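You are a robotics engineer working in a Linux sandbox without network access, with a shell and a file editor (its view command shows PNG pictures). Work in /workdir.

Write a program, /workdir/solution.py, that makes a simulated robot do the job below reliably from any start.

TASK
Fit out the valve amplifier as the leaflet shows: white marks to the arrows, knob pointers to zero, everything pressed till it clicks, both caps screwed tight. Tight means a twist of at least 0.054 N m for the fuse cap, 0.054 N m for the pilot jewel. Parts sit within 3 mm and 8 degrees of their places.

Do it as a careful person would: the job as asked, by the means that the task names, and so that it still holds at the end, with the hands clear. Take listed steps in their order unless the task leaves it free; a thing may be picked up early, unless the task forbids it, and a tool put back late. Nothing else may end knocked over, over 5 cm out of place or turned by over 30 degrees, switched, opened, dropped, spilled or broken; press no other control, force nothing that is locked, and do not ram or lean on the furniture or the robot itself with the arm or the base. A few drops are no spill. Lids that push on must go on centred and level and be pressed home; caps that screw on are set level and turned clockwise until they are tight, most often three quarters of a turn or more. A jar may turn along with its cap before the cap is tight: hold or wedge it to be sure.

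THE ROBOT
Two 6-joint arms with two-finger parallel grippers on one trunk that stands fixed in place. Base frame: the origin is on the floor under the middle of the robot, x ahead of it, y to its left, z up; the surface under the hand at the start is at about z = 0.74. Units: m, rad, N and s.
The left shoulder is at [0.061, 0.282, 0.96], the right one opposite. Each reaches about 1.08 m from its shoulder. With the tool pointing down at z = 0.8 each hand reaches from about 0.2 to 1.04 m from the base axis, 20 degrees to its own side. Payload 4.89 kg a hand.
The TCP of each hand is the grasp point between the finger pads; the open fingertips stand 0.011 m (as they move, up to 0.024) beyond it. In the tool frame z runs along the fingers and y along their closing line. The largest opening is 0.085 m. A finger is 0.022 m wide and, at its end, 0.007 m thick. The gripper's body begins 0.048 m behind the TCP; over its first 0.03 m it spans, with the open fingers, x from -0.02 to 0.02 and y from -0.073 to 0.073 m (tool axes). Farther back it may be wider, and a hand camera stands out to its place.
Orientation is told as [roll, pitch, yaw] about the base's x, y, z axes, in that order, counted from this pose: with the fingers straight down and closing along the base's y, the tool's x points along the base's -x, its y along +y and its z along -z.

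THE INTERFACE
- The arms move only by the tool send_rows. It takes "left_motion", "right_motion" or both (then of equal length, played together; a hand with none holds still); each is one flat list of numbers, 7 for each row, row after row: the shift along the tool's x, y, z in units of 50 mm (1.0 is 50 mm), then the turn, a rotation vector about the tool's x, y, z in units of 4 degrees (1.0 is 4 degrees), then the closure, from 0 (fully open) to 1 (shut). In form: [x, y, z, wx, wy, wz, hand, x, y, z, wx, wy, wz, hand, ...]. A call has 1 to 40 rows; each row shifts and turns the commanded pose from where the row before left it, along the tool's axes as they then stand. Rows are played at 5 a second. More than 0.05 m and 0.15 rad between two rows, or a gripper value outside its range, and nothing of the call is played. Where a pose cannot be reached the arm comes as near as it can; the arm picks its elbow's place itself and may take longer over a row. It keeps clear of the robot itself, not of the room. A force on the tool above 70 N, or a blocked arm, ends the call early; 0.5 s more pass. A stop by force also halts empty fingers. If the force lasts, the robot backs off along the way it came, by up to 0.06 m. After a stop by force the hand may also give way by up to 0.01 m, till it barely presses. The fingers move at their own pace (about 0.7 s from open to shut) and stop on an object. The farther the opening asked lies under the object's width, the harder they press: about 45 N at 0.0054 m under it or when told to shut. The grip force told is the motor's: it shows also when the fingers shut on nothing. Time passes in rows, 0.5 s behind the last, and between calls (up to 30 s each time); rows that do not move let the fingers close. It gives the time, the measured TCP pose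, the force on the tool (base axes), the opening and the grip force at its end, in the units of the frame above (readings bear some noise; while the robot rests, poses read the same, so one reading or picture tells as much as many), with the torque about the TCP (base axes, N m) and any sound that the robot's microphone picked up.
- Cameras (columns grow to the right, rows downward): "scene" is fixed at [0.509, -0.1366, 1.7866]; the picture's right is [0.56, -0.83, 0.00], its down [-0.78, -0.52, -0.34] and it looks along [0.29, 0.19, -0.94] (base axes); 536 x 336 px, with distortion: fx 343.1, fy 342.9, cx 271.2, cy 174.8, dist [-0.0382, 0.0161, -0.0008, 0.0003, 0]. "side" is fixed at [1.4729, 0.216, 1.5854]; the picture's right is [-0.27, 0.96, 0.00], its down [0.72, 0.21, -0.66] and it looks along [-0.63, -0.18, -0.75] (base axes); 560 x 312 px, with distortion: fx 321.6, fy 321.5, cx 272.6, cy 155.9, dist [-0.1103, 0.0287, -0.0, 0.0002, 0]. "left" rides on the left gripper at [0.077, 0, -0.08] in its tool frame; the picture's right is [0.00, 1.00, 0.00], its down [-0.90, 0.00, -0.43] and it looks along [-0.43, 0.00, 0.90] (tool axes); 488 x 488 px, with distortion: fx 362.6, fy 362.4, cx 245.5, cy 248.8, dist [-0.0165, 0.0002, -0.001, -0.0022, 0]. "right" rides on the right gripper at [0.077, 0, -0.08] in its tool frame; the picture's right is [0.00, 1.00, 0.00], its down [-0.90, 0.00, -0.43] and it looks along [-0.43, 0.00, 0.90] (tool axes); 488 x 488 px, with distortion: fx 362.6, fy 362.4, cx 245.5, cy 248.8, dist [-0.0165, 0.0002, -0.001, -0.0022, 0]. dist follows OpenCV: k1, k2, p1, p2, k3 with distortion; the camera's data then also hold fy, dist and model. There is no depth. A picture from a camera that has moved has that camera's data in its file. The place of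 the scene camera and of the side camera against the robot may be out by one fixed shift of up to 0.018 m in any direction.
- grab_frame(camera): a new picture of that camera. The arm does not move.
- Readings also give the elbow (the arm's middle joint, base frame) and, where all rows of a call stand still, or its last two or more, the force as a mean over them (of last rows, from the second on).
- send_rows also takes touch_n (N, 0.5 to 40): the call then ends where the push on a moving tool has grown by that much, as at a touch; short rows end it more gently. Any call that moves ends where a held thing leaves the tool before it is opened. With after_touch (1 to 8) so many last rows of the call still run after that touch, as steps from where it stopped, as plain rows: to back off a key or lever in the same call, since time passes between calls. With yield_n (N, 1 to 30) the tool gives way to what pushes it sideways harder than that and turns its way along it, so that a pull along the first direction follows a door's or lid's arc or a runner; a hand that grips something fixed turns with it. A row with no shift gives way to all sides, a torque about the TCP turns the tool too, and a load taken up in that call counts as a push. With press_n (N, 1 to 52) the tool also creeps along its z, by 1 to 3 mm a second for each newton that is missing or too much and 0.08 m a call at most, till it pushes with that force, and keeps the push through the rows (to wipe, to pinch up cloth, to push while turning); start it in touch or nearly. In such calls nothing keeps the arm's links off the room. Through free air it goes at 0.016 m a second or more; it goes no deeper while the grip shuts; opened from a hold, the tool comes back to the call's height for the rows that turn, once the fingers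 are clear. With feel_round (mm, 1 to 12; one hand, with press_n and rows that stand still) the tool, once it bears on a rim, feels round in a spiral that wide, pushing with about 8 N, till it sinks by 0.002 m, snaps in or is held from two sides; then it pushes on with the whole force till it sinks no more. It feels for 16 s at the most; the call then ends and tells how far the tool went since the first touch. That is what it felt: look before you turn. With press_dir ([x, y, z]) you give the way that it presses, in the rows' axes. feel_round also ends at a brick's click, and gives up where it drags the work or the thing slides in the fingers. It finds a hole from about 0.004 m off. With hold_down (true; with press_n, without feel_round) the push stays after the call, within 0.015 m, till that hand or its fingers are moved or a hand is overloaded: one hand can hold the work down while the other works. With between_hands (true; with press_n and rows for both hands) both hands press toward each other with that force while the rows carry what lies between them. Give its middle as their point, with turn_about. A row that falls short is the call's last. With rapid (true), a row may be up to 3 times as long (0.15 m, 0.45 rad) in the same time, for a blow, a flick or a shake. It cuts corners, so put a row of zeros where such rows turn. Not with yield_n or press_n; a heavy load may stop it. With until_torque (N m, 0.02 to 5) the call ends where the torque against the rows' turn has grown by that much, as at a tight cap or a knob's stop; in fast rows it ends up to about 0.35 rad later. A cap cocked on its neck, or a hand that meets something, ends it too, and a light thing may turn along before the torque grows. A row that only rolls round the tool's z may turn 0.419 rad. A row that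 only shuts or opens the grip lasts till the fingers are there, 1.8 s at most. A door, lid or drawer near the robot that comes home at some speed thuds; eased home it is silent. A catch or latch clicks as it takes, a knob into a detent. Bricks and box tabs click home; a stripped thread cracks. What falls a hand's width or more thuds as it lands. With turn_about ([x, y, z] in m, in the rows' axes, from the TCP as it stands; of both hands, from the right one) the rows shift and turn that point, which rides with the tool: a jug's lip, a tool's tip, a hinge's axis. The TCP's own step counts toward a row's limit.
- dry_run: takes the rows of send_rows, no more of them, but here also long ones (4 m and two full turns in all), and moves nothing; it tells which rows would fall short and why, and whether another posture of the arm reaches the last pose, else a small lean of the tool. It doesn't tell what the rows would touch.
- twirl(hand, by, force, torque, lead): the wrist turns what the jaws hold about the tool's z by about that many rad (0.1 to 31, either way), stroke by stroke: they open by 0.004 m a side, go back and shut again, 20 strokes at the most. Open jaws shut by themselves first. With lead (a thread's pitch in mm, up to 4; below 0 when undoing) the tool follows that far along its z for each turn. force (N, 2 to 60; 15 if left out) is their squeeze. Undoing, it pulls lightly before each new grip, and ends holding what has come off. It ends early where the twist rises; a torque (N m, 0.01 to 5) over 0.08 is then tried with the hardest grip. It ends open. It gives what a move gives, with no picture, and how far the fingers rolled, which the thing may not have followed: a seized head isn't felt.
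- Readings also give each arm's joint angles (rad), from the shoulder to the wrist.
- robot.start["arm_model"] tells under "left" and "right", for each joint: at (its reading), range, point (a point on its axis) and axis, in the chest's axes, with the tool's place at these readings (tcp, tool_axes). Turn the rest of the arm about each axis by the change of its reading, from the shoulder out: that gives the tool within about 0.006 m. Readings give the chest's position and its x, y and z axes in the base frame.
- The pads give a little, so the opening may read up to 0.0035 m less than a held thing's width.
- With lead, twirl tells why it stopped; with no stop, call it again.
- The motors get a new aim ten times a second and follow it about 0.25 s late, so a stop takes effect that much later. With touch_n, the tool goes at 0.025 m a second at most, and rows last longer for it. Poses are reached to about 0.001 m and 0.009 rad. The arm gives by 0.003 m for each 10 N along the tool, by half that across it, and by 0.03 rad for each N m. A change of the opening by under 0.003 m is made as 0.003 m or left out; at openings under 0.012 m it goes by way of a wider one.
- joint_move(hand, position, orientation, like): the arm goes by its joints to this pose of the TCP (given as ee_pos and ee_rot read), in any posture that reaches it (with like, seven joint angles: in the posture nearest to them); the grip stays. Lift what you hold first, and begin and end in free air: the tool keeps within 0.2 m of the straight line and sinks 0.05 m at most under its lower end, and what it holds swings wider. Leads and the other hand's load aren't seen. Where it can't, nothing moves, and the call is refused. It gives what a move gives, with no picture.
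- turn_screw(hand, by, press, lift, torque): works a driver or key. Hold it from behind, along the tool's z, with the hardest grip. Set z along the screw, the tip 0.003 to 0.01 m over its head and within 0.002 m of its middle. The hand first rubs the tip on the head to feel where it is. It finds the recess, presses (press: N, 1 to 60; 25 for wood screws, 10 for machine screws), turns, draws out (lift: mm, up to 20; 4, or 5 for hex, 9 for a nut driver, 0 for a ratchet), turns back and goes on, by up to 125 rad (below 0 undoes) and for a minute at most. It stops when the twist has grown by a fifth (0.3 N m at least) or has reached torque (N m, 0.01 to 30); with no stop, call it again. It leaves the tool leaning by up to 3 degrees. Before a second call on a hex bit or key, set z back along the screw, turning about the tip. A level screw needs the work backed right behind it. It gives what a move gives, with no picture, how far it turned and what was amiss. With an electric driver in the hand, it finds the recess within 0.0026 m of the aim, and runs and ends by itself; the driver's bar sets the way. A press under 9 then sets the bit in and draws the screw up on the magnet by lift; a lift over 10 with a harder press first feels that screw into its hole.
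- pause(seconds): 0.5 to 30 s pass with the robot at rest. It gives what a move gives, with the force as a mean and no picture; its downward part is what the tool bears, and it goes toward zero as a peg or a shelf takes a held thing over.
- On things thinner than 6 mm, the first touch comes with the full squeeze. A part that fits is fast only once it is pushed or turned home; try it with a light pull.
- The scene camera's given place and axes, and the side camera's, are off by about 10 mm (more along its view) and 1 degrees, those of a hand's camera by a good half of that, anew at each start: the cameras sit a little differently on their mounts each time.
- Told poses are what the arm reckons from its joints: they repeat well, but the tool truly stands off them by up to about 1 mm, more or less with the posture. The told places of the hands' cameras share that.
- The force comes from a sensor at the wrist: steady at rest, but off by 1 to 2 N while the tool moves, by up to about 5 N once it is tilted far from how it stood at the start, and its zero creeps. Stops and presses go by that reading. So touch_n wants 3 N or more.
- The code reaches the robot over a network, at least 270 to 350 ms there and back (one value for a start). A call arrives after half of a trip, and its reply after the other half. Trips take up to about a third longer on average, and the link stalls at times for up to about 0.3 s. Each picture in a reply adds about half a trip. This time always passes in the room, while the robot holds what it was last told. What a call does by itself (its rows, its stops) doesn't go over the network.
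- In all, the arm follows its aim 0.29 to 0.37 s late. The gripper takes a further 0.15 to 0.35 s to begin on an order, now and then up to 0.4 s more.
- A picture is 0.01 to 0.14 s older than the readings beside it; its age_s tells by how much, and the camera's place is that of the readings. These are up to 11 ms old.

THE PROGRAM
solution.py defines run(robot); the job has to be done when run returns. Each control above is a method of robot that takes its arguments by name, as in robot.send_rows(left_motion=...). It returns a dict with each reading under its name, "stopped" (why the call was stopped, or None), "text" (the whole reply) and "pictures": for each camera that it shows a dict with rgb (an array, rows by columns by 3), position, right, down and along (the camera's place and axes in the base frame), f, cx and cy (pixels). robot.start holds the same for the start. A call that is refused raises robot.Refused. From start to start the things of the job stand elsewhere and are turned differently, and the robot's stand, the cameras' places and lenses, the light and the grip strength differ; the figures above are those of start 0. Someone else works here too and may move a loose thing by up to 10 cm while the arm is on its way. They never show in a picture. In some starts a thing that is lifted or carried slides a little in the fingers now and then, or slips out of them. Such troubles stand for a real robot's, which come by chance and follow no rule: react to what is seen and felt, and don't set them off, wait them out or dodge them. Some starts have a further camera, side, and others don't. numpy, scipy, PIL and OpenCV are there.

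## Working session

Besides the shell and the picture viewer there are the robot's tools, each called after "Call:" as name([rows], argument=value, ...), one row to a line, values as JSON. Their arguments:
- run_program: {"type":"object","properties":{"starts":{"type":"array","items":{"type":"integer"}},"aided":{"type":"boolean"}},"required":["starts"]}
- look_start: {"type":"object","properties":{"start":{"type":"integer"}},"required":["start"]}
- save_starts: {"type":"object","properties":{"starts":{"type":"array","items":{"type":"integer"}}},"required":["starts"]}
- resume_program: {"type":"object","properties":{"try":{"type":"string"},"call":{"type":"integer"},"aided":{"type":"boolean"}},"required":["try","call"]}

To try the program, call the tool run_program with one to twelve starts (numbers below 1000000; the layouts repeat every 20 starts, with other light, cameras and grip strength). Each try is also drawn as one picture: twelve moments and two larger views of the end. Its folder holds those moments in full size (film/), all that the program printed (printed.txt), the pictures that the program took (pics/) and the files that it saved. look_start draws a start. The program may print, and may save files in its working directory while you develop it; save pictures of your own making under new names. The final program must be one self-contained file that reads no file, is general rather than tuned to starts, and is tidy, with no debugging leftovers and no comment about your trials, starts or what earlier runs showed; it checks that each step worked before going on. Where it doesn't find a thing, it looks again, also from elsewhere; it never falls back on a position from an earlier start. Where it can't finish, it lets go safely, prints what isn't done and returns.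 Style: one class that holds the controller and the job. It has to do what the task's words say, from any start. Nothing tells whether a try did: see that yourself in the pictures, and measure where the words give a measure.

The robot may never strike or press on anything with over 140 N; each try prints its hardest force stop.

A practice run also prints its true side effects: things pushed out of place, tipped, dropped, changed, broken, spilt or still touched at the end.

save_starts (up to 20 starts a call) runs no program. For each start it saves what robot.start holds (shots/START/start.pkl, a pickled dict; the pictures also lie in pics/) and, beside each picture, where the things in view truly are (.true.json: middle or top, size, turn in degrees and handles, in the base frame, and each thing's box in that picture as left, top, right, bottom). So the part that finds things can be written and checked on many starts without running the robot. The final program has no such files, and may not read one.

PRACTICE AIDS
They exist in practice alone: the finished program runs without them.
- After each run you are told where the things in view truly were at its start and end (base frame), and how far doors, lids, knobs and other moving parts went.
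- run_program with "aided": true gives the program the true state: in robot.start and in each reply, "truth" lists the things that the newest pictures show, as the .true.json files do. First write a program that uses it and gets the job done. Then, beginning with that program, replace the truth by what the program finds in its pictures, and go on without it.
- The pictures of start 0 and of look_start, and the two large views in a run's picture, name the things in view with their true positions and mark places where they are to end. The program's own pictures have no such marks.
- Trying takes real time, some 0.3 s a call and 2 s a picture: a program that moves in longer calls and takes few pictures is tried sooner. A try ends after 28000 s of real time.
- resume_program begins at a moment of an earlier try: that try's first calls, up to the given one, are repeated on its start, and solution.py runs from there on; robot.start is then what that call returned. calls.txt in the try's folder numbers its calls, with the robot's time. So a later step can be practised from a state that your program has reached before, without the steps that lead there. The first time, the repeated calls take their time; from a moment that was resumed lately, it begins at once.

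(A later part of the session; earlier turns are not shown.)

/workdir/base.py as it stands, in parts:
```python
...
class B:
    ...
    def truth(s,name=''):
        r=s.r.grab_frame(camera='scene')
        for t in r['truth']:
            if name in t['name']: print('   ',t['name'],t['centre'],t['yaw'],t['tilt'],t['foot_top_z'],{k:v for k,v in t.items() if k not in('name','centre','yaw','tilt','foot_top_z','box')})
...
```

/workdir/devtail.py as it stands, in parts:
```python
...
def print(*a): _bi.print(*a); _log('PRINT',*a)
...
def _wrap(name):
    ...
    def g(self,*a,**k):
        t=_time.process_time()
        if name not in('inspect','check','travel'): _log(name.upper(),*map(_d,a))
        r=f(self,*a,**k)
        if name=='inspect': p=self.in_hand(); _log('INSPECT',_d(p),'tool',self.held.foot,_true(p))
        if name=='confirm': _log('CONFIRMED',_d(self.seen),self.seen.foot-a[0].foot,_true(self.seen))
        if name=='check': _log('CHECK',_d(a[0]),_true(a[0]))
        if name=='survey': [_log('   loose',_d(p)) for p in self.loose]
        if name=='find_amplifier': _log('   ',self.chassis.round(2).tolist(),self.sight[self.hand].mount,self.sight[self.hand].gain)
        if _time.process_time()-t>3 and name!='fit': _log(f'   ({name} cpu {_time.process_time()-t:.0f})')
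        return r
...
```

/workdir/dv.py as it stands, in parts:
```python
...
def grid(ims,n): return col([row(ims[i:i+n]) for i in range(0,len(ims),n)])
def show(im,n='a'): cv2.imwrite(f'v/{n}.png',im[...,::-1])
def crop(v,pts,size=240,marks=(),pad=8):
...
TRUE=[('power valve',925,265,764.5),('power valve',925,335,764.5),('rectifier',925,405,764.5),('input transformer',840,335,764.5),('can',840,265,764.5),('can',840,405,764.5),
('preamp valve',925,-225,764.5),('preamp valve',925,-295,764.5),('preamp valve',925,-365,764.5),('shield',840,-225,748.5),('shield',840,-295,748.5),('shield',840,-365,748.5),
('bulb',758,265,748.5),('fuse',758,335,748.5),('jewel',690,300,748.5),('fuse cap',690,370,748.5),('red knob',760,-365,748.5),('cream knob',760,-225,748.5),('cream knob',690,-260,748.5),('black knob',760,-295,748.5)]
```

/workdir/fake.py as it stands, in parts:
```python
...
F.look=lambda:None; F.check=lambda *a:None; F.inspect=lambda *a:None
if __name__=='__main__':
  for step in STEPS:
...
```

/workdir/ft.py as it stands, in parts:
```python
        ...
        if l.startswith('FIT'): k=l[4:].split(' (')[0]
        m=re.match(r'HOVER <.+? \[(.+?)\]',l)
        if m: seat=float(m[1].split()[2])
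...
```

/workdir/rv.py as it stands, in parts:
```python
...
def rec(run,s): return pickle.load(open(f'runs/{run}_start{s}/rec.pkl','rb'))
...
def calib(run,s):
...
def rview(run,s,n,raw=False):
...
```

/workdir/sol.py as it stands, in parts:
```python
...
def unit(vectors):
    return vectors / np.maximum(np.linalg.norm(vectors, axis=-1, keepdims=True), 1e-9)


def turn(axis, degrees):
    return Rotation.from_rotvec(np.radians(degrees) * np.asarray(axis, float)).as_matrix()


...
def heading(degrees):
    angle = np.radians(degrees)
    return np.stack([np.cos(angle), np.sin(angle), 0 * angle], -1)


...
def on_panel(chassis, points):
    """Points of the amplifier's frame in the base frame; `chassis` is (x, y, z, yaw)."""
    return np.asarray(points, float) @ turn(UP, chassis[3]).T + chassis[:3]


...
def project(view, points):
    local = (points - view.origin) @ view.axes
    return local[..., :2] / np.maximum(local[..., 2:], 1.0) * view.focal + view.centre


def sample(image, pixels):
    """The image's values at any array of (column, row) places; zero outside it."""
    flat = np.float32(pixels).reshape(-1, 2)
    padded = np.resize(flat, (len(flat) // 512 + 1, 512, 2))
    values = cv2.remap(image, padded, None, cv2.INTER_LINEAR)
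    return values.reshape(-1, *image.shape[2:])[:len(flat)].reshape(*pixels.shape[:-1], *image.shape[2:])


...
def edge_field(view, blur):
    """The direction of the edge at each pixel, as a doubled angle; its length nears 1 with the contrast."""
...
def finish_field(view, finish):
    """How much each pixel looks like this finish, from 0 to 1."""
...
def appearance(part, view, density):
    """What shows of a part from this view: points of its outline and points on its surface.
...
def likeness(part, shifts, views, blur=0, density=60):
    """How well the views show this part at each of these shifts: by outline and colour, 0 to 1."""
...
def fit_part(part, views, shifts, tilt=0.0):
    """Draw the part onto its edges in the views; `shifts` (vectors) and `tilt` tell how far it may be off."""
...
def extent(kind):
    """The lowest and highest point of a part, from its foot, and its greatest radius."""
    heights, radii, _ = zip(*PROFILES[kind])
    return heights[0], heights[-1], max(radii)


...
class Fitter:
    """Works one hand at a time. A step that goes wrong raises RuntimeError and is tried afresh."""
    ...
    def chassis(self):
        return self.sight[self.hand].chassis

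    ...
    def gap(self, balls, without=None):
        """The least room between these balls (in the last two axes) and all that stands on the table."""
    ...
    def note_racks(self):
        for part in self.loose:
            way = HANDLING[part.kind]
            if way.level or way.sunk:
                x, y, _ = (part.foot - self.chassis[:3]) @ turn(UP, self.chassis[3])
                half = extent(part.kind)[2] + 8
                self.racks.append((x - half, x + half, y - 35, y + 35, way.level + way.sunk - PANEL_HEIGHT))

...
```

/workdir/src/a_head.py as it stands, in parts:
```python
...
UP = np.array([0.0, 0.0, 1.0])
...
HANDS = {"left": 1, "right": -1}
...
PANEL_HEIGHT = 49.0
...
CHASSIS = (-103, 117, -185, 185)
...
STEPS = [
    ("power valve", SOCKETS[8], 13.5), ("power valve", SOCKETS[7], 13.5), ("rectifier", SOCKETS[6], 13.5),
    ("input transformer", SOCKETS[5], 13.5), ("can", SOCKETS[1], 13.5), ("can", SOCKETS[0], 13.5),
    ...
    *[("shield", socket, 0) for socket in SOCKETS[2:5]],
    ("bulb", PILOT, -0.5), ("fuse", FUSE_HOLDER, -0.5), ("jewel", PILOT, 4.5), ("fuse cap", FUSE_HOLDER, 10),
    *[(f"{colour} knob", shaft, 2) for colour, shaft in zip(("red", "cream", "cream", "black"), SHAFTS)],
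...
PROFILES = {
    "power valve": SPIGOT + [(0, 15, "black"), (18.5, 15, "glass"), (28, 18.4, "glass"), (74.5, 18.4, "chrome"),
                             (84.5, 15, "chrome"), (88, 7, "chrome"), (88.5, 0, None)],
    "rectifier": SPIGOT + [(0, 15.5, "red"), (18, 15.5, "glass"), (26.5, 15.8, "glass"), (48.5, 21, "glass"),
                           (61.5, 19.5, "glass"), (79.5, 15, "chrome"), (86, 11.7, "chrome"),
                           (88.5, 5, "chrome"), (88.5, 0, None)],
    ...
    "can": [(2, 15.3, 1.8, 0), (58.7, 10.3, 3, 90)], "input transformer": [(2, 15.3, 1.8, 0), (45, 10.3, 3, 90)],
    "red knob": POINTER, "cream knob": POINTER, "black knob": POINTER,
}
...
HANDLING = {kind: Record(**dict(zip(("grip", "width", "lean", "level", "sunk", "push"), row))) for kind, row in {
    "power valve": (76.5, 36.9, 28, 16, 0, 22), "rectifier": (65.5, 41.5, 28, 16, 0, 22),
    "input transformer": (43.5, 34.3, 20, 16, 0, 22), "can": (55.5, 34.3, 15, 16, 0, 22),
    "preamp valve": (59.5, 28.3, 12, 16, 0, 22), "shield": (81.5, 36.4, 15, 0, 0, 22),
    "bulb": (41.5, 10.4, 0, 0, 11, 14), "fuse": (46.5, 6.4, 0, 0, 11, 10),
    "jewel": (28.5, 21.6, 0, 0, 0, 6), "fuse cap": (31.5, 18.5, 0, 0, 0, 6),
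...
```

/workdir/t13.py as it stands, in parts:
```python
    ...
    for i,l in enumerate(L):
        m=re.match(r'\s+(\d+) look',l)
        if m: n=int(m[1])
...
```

```bash
cd /workdir && cat > t17.py <<'E'
# dataset of fallen parts from run 015
from rv import *
import re,os
os.makedirs('fall',exist_ok=True)
N={'can':'can cap','shield':'shield','bulb':'bulb','fuse':'mains fuse','jewel':'jewel','fuse cap':'fuse cap','rectifier':'rectifier','red knob':'red pointer','cream knob':'cream pointer','black knob':'black pointer'}
ims=[];idx=0
for s in range(12):
    L=open(f'runs/015_start{s}/log.txt').read().split('\n'); st,R=rec('015',s); cur=None; known=[]; fitted=[]; old=[]
    for i,l in enumerate(L):
        if l.startswith('FIT'): m=re.match(r'FIT (.+?) \((.+?), (.+?)\) (.+)',l); step=(m[1],(float(m[2]),float(m[3])),float(m[4]))
        if l.startswith('CONFIRMED'): fitted.append(step)
        if l.startswith('TAKE'): home=np.array(re.search(r'\[(.+?)\]',l)[1].split(),float); known.append(home)
        if l.startswith('FALLEN'): cur=[]; kind=l[7:]
        m=re.match(r'\s+(\d+) look',l)
        if m and cur is not None: cur.append(int(m[1]))
        if l=='END':
            V=[rview('015',s,n) for n in cur]; cur=None; ch=calib('015',s)[V[0].hand].chassis
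            loose=[Record(kind=k,foot=np.array(f,float),axis=UP,sunk=HANDLING[k].sunk,mark=None) for k,*f in TRUE if all(np.linalg.norm(h[:2]-f[:2])>8 for h in known)]
            fit=[Record(kind=k,foot=on_panel(ch,(*p,h)),axis=UP,sunk=0,mark=None) for k,p,h in fitted]
            T=[t for v in V[::-1] for t in v.truth if N.get(kind,kind) in t['name']]
            T=[t for t in T if all(np.linalg.norm(1000*np.array(t['centre'])-p.foot-UP*sum(extent(kind)[:2])/2)>6 for p in loose+fit if p.kind==kind) and all(np.linalg.norm(1000*np.array(t['centre'])-c)>12 for k,c in old if k==kind)]
            t=T[0] if T else None
            if t:
                c=1000*np.array(t['centre']); old.append((kind,c)); r=extent(kind)[1]/2+22
                v=min(V,key=lambda v:np.linalg.norm(project(v,c)-(245,190))+500*(sample(v.free,project(v,c)[None])[0]<.5))
                im=crop(v,[c+(r,0,0),c-(r,0,0),c+(0,r,0),c-(0,r,0)],150); cv2.putText(im,f'{idx} t{t["tilt"]}',(2,12),0,.45,(255,0,255),1); ims.append(im)
            else: print(idx,s,kind,'no truth')
            for v in V: v.image=np.float16(v.image); v.free=np.uint8(v.free); v.truth=None
            pickle.dump(Record(s=s,kind=kind,views=V,truth=t,chassis=ch,loose=loose,fitted=fit,hand=V[0].hand,old=old[:-1]),open(f'fall/{idx}.pkl','wb')); idx+=1
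show(grid(ims,10)); print(t)
E
python t17.py
```

```text
29 5 red knob no truth
30 5 black knob no truth
{'name': 'mains fuse', 'centre': [0.758, 0.326, 0.776], 'size': [0.006, 0.006, 0.032], 'yaw': -92.0, 'tilt': 0, 'foot_top_z': [0.76, 0.792]}
```

View /workdir/v/a.png

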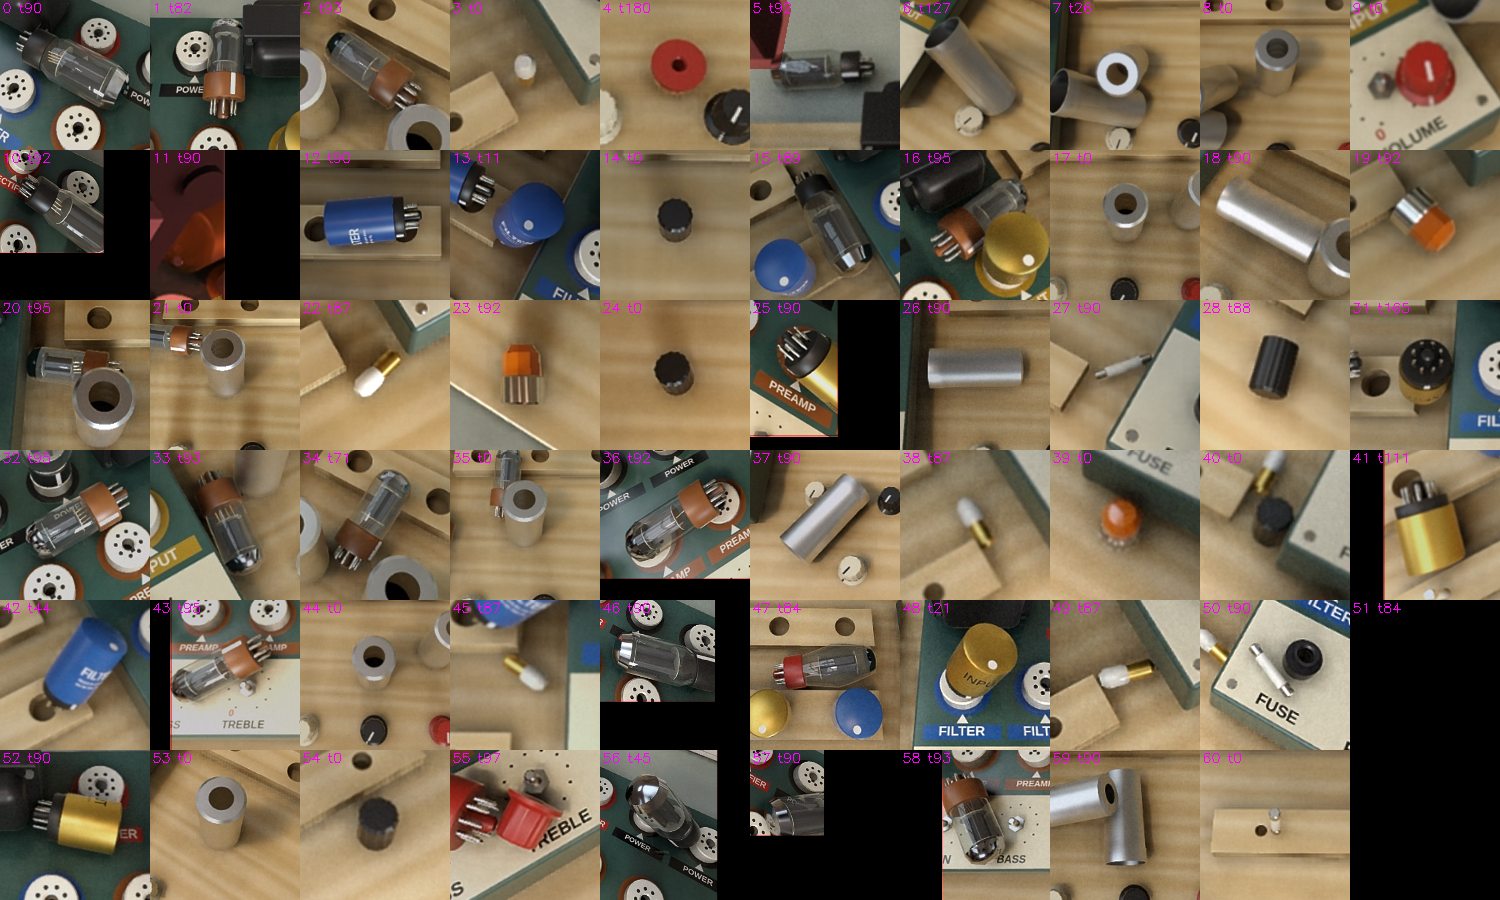

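```bash
cd /workdir && cat > ff.py <<'E'
from rv import *
import sys,time
def load(i):
    d=pickle.load(open(f'fall/{i}.pkl','rb'))
    for v in d.views: v.image=np.float32(v.image); v.free=np.float32(v.free); v.maps={}
    st=pickle.load(open('shots/1/start.pkl','rb'))
    F=Fitter(Record(start=st)); F.hand=d.hand; F.sight={h:Record(chassis=d.chassis) for h in HANDS}
    F.loose=[Record(kind=k,foot=np.array(f,float),axis=UP,sunk=HANDLING[k].sunk,mark=None) for k,*f in TRUE]; F.note_racks()
    F.loose=d.loose; F.fitted=d.fitted; d.F=F
    return d
E
cat > t18.py <<'E'
from ff import *
def rough_likeness(kind, poses, views, blur):
    profile = PROFILES[kind]
    levels, widths = np.array([vertex[:2] for vertex in profile], float).T
    heights = levels[-1] * (np.arange(6) + 0.5) / 6
    radii = np.interp(heights, levels, widths)
    finishes = [profile[k - 1][2] for k in np.searchsorted(levels, heights)]
    middle, axis = poses[:, :3], poses[:, 3:]
    edge, colour, seen = 0, 0, 0
    for view in views:
        sight = unit(middle - view.origin)
        centre = project(view, middle)
        along = project(view, middle + axis) - centre
        across = project(view, middle + unit(np.cross(axis, sight))) - centre
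        spine = centre + np.multiply.outer(heights - levels[-1] / 2, along)
        limbs = np.multiply.outer(radii, across)
        du, dv = unit(across).T
        doubled = np.column_stack([du * du - dv * dv, 2 * du * dv])
        slant = (axis * sight).sum(1, keepdims=True)
        bulge = unit(along) * np.linalg.norm(across, axis=1, keepdims=True) * slant
        ends = [centre + side * (along * levels[-1] / 2 + bulge * np.sign(slant) * r) for side, r in ((-1, radii[0]), (1, 0.8*radii[-1]))]
        field = edge_field(view, blur)
        edge = edge + np.array([sign * (sample(field, np.array(p)).mean(0) * doubled).sum(1) for sign, p in ((-1, spine + limbs), (-1, spine - limbs), (1, ends))])
        colour = colour + np.array([sample(finish_field(view, f), p + r * bulge) for f, p, r in zip(finishes, spine, radii)])
        seen = seen + sample(view.free, spine).mean(0)
    return np.log((edge / (seen + 0.5)).clip(0) + 0.05).T @ (0.38, 0.38, 0.24) + np.log(colour / (seen + 0.5) + 0.08).mean(0)

def search_fallen(kind, poses, views, vacant, count=8, keep=600):
    random = np.random.default_rng(0)
    high = extent(kind)[1]
    scores = np.concatenate([rough_likeness(kind, batch, views, 3) for batch in np.array_split(poses, len(poses) // 10000)])
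    poses = poses[np.argsort(-scores)[:10*keep]]
    poses = poses[vacant(poses[:, :3])][:keep]
    for blur, size in ((3, 4), (3, 3), (3, 2), (1.5, 2), (1.5, 1.2), (1.5, 0.7)):
        tries = poses + size * random.normal(size=(30, *poses.shape)) * np.repeat((1, 2 / high), 3)
        tries[0] = poses
        tries[..., 3:] = unit(tries[..., 3:])
        scores = rough_likeness(kind, tries.reshape(-1, 6), views, blur).reshape(30, -1)
        poses = tries[scores.argmax(0), np.arange(len(poses))]
    poses = poses[np.argsort(-scores.max(0))]
    poses = poses[vacant(poses[:, :3])]
    fits = []
    while len(poses) and len(fits) < count:
        middle, axis = np.split(poses[0], 2)
        poses = poses[(np.linalg.norm(poses[:, :3] - middle, axis=1) > 12) | (poses[:, 3:] @ axis < 0.8)]
        for a in (axis,-axis):
            fits.append(fit_part(Record(kind=kind, foot=middle - high / 2 * a, axis=a, sunk=-99, mark=None), views, 2 * np.eye(3), 5))
    return sorted(fits, key=lambda fit: -fit.score)

def guesses(F,kind,c,reach,n=300000):
    random=np.random.default_rng(0); _,high,radius=extent(kind)
    axis=unit(random.normal(size=(n,3))*np.array([(1,1,1),(1,1,0.1),(1,1,0.1),(0.05,0.05,1)])[np.arange(n)%4])
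    xy=c[:2]+random.uniform(-1,1,(n,2))*reach
    x,y,_=((np.c_[xy,np.zeros(n)]-F.chassis[:3])@turn(UP,F.chassis[3])).T
    on=(x>CHASSIS[0])&(x<CHASSIS[1])&(y>CHASSIS[2])&(y<CHASSIS[3])
    z=F.board+PANEL_HEIGHT*on+abs(axis[:,2])*high/2+np.hypot(axis[:,0],axis[:,1])*radius+random.uniform(-10,18,n)
    return np.c_[xy,z,axis]
if __name__=='__main__':
  for i in eval(sys.argv[1]):
    d=load(i); F=d.F; t=time.time(); V=d.views; lo,hi,r=extent(d.kind)
    c=np.mean([v.tcp for v in V],0)+(20,0,0)
    old=np.array([c_ for k,c_ in d.old]+[(0,0,0)])
    vac=lambda m:(F.gap(np.c_[m,np.zeros(len(m))][:,None])>0.6*r-9)&(np.linalg.norm(m[:,None]-old,axis=2).min(1)>20)&np.all([np.linalg.norm(m-p.foot-UP*extent(p.kind)[1]/2,axis=1)>20 for p in F.loose+F.fitted],0)
    R=search_fallen(d.kind,guesses(F,d.kind,c,180),V,vac,16)
    T=1000*np.array(d.truth['centre']) if d.truth else np.zeros(3)
    def ok(p): return np.linalg.norm(p.foot+p.axis*(lo+hi)/2-T)<6 and abs(np.degrees(np.arccos(p.axis[2]))-d.truth['tilt'])<15 if d.truth else False
    good=[p for p in R if ok(p)]; bad=[p for p in R if not ok(p)]
    b=bad[0] if bad else None
    print(i,d.kind[:8],d.truth and d.truth['tilt'],'OK ' if ok(R[0]) else 'BAD',good and '%.2f e%.1f'%(good[0].score,np.linalg.norm(good[0].foot+good[0].axis*(lo+hi)/2-T)),b and 'false %.2f d%.0f t%.0f'%(b.score,np.linalg.norm(b.foot+b.axis*(lo+hi)/2-T),np.degrees(np.arccos(b.axis[2]))),'' if abs(T-c)[:2].max()<180 else 'OUT','%.0fs'%(time.time()-t),flush=True)
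E
export OMP_NUM_THREADS=1 OPENBLAS_NUM_THREADS=1; (python t18.py "range(0,61,2)" > o1.txt 2>&1 & python t18.py "range(1,61,2)" > o2.txt 2>&1; wait); sort -n o1.txt o2.txt | paste - - | column -t -s$'\t'
```

```text
bash: column: command not found
```

```bash
cd /workdir && sort -n o1.txt o2.txt | paste -d'|' - -
```

```text
0 power va 90 BAD 0.12 e1.9 false 0.13 d90 t38  8s|1 preamp v 82 BAD [] false 0.23 d139 t17  9s
2 preamp v 93 BAD [] false 0.09 d183 t15  9s|3 bulb 0 OK  0.47 e1.2 false 0.09 d125 t50  7s
4 red knob 180 BAD [] false 0.47 d16 t34  7s|5 power va 92 BAD [] false 0.15 d276 t26  8s
6 shield 127 OK  0.59 e1.0 false 0.35 d2 t53  7s|7 shield 26 OK  0.37 e1.5 false 0.18 d14 t27  7s
8 shield 0 BAD [] false 0.14 d86 t21  7s|9 red knob 0 OK  0.49 e1.4 false 0.39 d6 t15  7s
10 power va 92 BAD [] false 0.12 d69 t13 OUT 8s|11 input tr 90 BAD [] false 0.06 d135 t161 OUT 8s
12 can 90 OK  0.24 e0.4 false 0.15 d16 t58  8s|13 can 11 OK  0.45 e2.8 false 0.22 d14 t17  7s
14 fuse cap 0 OK  0.66 e0.7 false 0.65 d2 t180  6s|15 power va 89 BAD [] false 0.10 d265 t34  8s
16 preamp v 95 BAD 0.12 e2.1 false 0.20 d118 t18  8s|17 shield 0 BAD [] false 0.11 d153 t41  8s
18 shield 90 OK  0.34 e1.2 false 0.23 d10 t83  8s|19 jewel 92 BAD [] false 0.21 d9 t7  8s
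20 preamp v 95 BAD [] false 0.13 d202 t19  8s|21 shield 0 OK  0.45 e1.6 false 0.34 d1 t178  7s
22 bulb 87 OK  0.29 e0.5 false 0.18 d10 t116  7s|23 jewel 92 OK  0.17 e2.3 false 0.10 d9 t127  7s
24 fuse cap 0 OK  0.55 e1.4 false 0.54 d2 t180  7s|25 input tr 90 BAD [] false 0.07 d65 t162 OUT 8s
26 shield 90 OK  0.37 e2.3 false 0.18 d86 t93  8s|27 fuse 90 BAD [] false 0.19 d12 t122  7s
28 fuse cap 88 OK  0.57 e1.7 false 0.45 d2 t130  7s|29 red knob None BAD [] false 0.45 d1115 t5 OUT 6s
30 black kn None BAD [] false 0.44 d1106 t2 OUT 7s|31 input tr 165 OK  0.38 e0.4 false 0.18 d15 t168  8s
32 preamp v 95 BAD [] false 0.25 d100 t36  8s|33 preamp v 93 BAD 0.07 e1.2 false 0.17 d179 t15  8s
34 preamp v 71 BAD [] false 0.17 d194 t16  8s|35 shield 0 OK  0.55 e1.3 false 0.31 d1 t178  8s
36 preamp v 92 BAD [] false 0.10 d35 t19  8s|37 shield 90 BAD 0.27 e5.7 false 0.27 d6 t93  8s
38 bulb 87 BAD 0.10 e1.4 false 0.15 d3 t48  7s|39 jewel 0 BAD [] false 0.21 d7 t13  8s
40 fuse cap 0 BAD 0.44 e0.3 false 0.46 d2 t177  6s|41 input tr 111 BAD [] false 0.25 d7 t104 OUT 8s
42 can 44 OK  0.40 e1.3 false 0.24 d6 t51  8s|43 preamp v 95 BAD [] false 0.24 d58 t13  8s
44 shield 0 BAD [] false 0.13 d120 t104  8s|45 bulb 87 OK  0.34 e1.3 false 0.16 d3 t111  7s
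46 power va 90 BAD [] false 0.14 d60 t33  8s|47 rectifie 84 OK  0.24 e1.5 false 0.10 d189 t17  8s
48 input tr 21 OK  0.58 e1.8 false 0.14 d15 t160  8s|49 bulb 87 BAD 0.03 e3.7 false 0.28 d3 t63  7s
50 fuse 90 OK  0.15 e2.7 false 0.13 d69 t125  8s|51 rectifie 84 BAD [] false 0.05 d112 t173 OUT 9s
52 input tr 90 BAD 0.19 e1.2 false 0.19 d6 t36  9s|53 shield 0 BAD [] false 0.05 d127 t34  8s
54 fuse cap 0 OK  0.60 e1.4 false 0.58 d2 t180  7s|55 red knob 97 BAD [] false 0.11 d44 t32  7s
56 power va 45 BAD [] false 0.24 d10 t45  9s|57 power va 90 BAD [] false 0.11 d80 t163 OUT 9s
58 preamp v 93 BAD [] false 0.21 d118 t21  10s|59 shield 90 BAD [] false 0.12 d106 t64  8s
60 fuse 0 BAD [] false 0.15 d163 t126  8s|
```

```bash
cd /workdir && cat > t19.py <<'E'
from t18 import *
G={};ims=[]
for i in range(61):
    d=load(i)
    if not d.truth: continue
    T=1000*np.array(d.truth['centre']); lo,hi,r=extent(d.kind); t=np.radians(d.truth['tilt'])
    V=[v for v in d.views if sample(v.free,project(v,T)[None])[0]>.5]
    if len(V)<2: continue
    A=[np.sin(t)*heading(a)+np.cos(t)*UP for a in np.arange(0,360.,4 if 3<d.truth['tilt']<177 else 360)]
    P=[Record(kind=d.kind,foot=T-a*(lo+hi)/2,axis=a,sunk=-99,mark=None) for a in A]
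    p=max(P,key=lambda p:likeness(p,np.zeros((1,3)),V[:4],1.5,40)[0]); p=fit_part(p,V,0.7*np.eye(3),1); G[i]=p
    v=min(V,key=lambda v:np.linalg.norm(project(v,T)-(245,190))); r=hi/2+16
    if i in (0,1,2,4,8,15,16,19,27,32,33,36,38,41,43,49,52,55,56,58,59):
        im=crop(v,[T+(r,0,0),T-(r,0,0),T+(0,r,0),T-(0,r,0)],214,[(project(v,p.foot+appearance(p,v,60).edges),(0,255,0))]); cv2.putText(im,f'{i} {p.score:.2f} n{len(V)}',(2,12),0,.45,(255,0,255),1); ims.append(im)
pickle.dump(G,open('fall/G.pkl','wb')); show(grid(ims,7))
E
python t19.py
```

```text
(no output)
```

View /workdir/v/a.png

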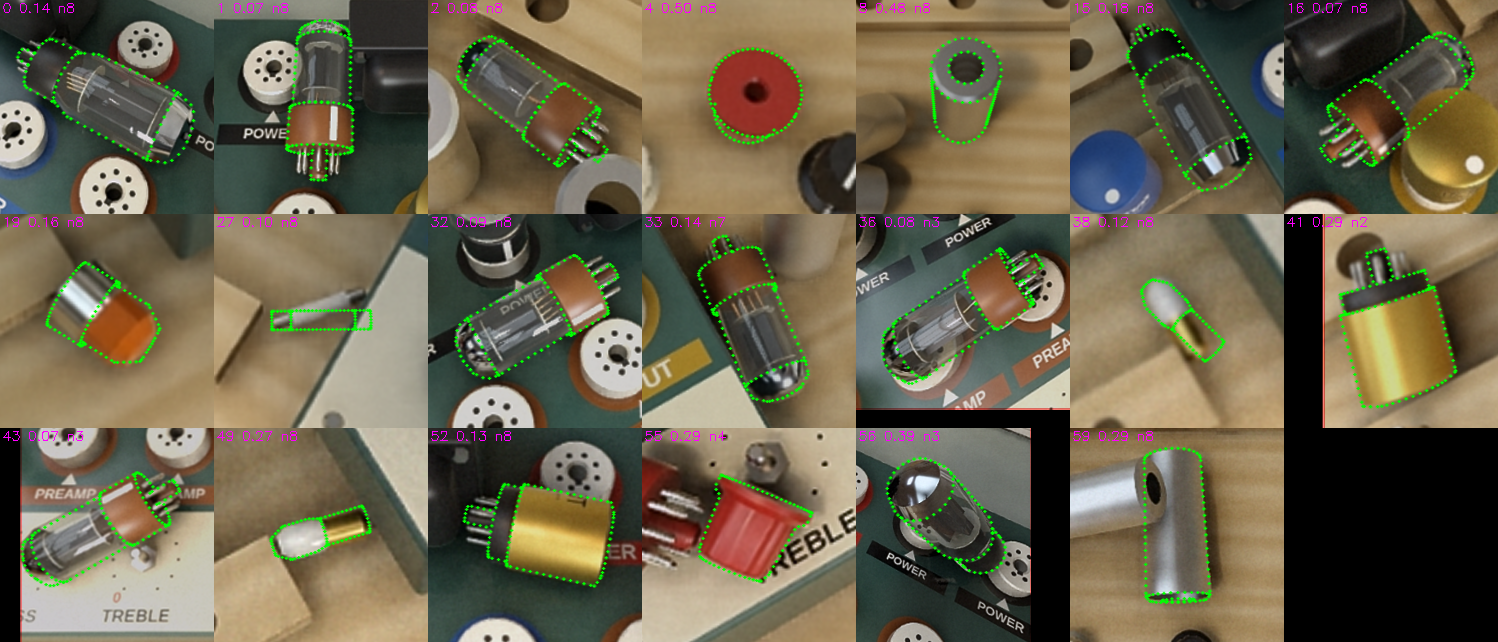

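```bash
cd /workdir && cat > t20.py <<'E'
from t18 import *
G=pickle.load(open('fall/G.pkl','rb'))
np.set_printoptions(precision=2,suppress=True,linewidth=200)
for i in (0,1,2,5,15,16,20,32,33,43,58,47,19,23,22,38,50,52,12,18,26,59,55,8,17,53,4):
    if i not in G: continue
    d=load(i); p=G[i]; e=0;w=3; col={}
    for v in d.views:
        L=appearance(p,v,60); px=project(v,p.foot+L.edges); e=e+(sample(edge_field(v,0),px)*L.directions).sum(1)@L.quarters; w=w+sample(v.free,px)@L.quarters
        for f in set(L.finishes):
            px=project(v,p.foot+L.skin[L.finishes==f]); ok=sample(v.free,px)>.9; col.setdefault(f,[]).append(np.c_[sample(finish_field(v,f),px),sample(v.image,px)@np.array([[1/3,1,0],[1/3,-1,1],[1/3,0,-1]])][ok])
    pose=np.r_[p.foot+p.axis*extent(p.kind)[1]/2,p.axis][None]
    print(i,p.kind[:6],'%.2f r%.1f'%(p.score,rough_likeness(p.kind,pose,d.views,1.5)[0]),e/w,' '.join(f'{f}:{np.concatenate(c)[:,0].mean():.2f}{np.median(np.concatenate(c)[:,1:],0)}' for f,c in col.items() if len(np.concatenate(c))>8))
E
python t20.py
```

```text
0 power  0.14 r-1.5 [ 0.35  0.53 -0.3   0.49] black:0.66[4.24 0.03 0.07] glass:0.73[4.54 0.01 0.07] chrome:0.79[5.09 0.02 0.05]
1 preamp 0.07 r-2.0 [ 0.31  0.31 -0.14  0.39] black:0.11[4.37 0.3  0.28] chrome:0.80[4.9  0.01 0.03] glass:0.72[4.45 0.01 0.07] brown:0.52[4.6  0.35 0.32]
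2 preamp 0.08 r-1.9 [ 0.3   0.34 -0.14  0.25] black:0.26[4.44 0.12 0.22] chrome:0.51[4.5  0.03 0.1 ] glass:0.81[4.64 0.04 0.1 ] brown:0.54[4.52 0.32 0.31]
5 power  0.11 r-2.1 [ 0.29  0.53 -0.11  0.27] black:0.69[4.08 0.03 0.05] glass:0.63[4.55 0.   0.06] chrome:0.78[4.61 0.05 0.09]
15 power  0.18 r-2.2 [0.28 0.33 0.38 0.23] black:0.48[3.79 0.01 0.05] glass:0.66[4.46 0.03 0.09] chrome:0.40[4.5  0.07 0.09]
16 preamp 0.07 r-2.0 [0.27 0.22 0.01 0.43] black:0.12[4.64 0.21 0.29] chrome:0.69[4.56 0.06 0.12] glass:0.64[4.51 0.04 0.1 ] brown:0.31[4.54 0.24 0.56]
20 preamp 0.06 r-2.1 [ 0.45  0.35 -0.1   0.18] black:0.20[4.64 0.12 0.19] chrome:0.18[ 3.57 -0.17  0.08] glass:0.71[4.75 0.03 0.09] brown:0.36[4.28 0.28 0.28]
32 preamp 0.09 r-2.0 [ 0.34  0.43 -0.21  0.45] black:0.32[4.44 0.18 0.16] chrome:0.76[4.38 0.01 0.06] glass:0.60[ 4.54 -0.02  0.05] brown:0.39[4.73 0.3  0.28]
33 preamp 0.14 r-1.8 [0.16 0.37 0.09 0.29] black:0.25[4.14 0.23 0.26] chrome:0.63[4.64 0.02 0.06] glass:0.74[4.45 0.03 0.09] brown:0.62[4.31 0.37 0.33]
43 preamp 0.07 r-2.6 [ 0.54  0.37 -0.25  0.37] black:0.21[4.39 0.25 0.21] glass:0.66[4.93 0.04 0.08] brown:0.34[4.82 0.32 0.33]
47 rectif 0.24 r-1.5 [0.42 0.42 0.37 0.5 ] black:0.04[4.55 0.3  0.1 ] glass:0.73[4.59 0.06 0.11] red:0.63[4.48 0.8  0.11] chrome:0.32[ 3.78 -0.14  0.09]
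19 jewel 0.16 r-2.0 [0.2  0.22 0.46 0.13] orange:0.52[4.59 0.55 0.64] mirror:0.75[4.82 0.04 0.12]
23 jewel 0.29 r-1.8 [0.44 0.33 0.64 0.31] orange:0.46[4.6  0.61 0.89] mirror:0.88[4.78 0.15 0.24]
22 bulb 0.28 r-1.3 [0.43 0.5  0.33 0.55] white:0.62[5.53 0.02 0.04] gold:0.46[4.57 0.23 0.58]
38 bulb 0.12 r-1.6 [0.41 0.29 0.06 0.23] white:0.74[5.24 0.03 0.06] gold:0.34[4.7  0.15 0.42]
50 fuse 0.16 r-1.4 [-0.02  0.42  0.47  0.52] white:0.84[5.49 0.02 0.04] mirror:0.81[5.1  0.04 0.08]
52 input  0.13 r-1.6 [ 0.49  0.44 -0.03  0.46] black:0.67[4.04 0.05 0.06] gold:0.65[4.69 0.18 0.64]
12 can 0.24 r-1.3 [0.6  0.59 0.06 0.5 ] black:0.53[3.97 0.05 0.06] blue:0.75[ 4.57 -0.3  -0.44]
18 shield 0.33 r-0.9 [0.59 0.52 0.21 0.63] steel:0.34[4.85 0.14 0.19] mirror:0.76[5.06 0.03 0.07]
26 shield 0.36 r-1.1 [0.6  0.54 0.47 0.45] steel:0.31[4.77 0.11 0.2 ] mirror:0.75[4.92 0.03 0.04]
59 shield 0.29 r-1.6 [0.47 0.26 0.41 0.51] steel:0.36[4.23 0.07 0.09] mirror:0.82[4.75 0.07 0.11]
55 red kn 0.29 r-1.7 [0.64 0.49 0.46 0.37] red:0.52[4.57 0.64 0.17]
8 shield 0.48 r-1.5 [0.57 0.49 0.66 0.39] black:0.82[4.16 0.07 0.13] steel:0.83[4.83 0.04 0.06] mirror:0.87[4.79 0.15 0.28]
17 shield 0.44 r-1.4 [0.55 0.53 0.62 0.34] black:0.39[4.38 0.14 0.23] steel:0.85[4.94 0.03 0.07] mirror:0.93[4.83 0.12 0.23]
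53 shield 0.46 r-1.4 [0.63 0.55 0.7  0.46] black:0.31[3.97 0.15 0.28] steel:0.80[4.91 0.06 0.07] mirror:0.88[4.89 0.15 0.27]
4 red kn 0.50 r-1.7 [0.54 0.67 0.78 0.57] red:0.71[4.49 0.84 0.16]
```

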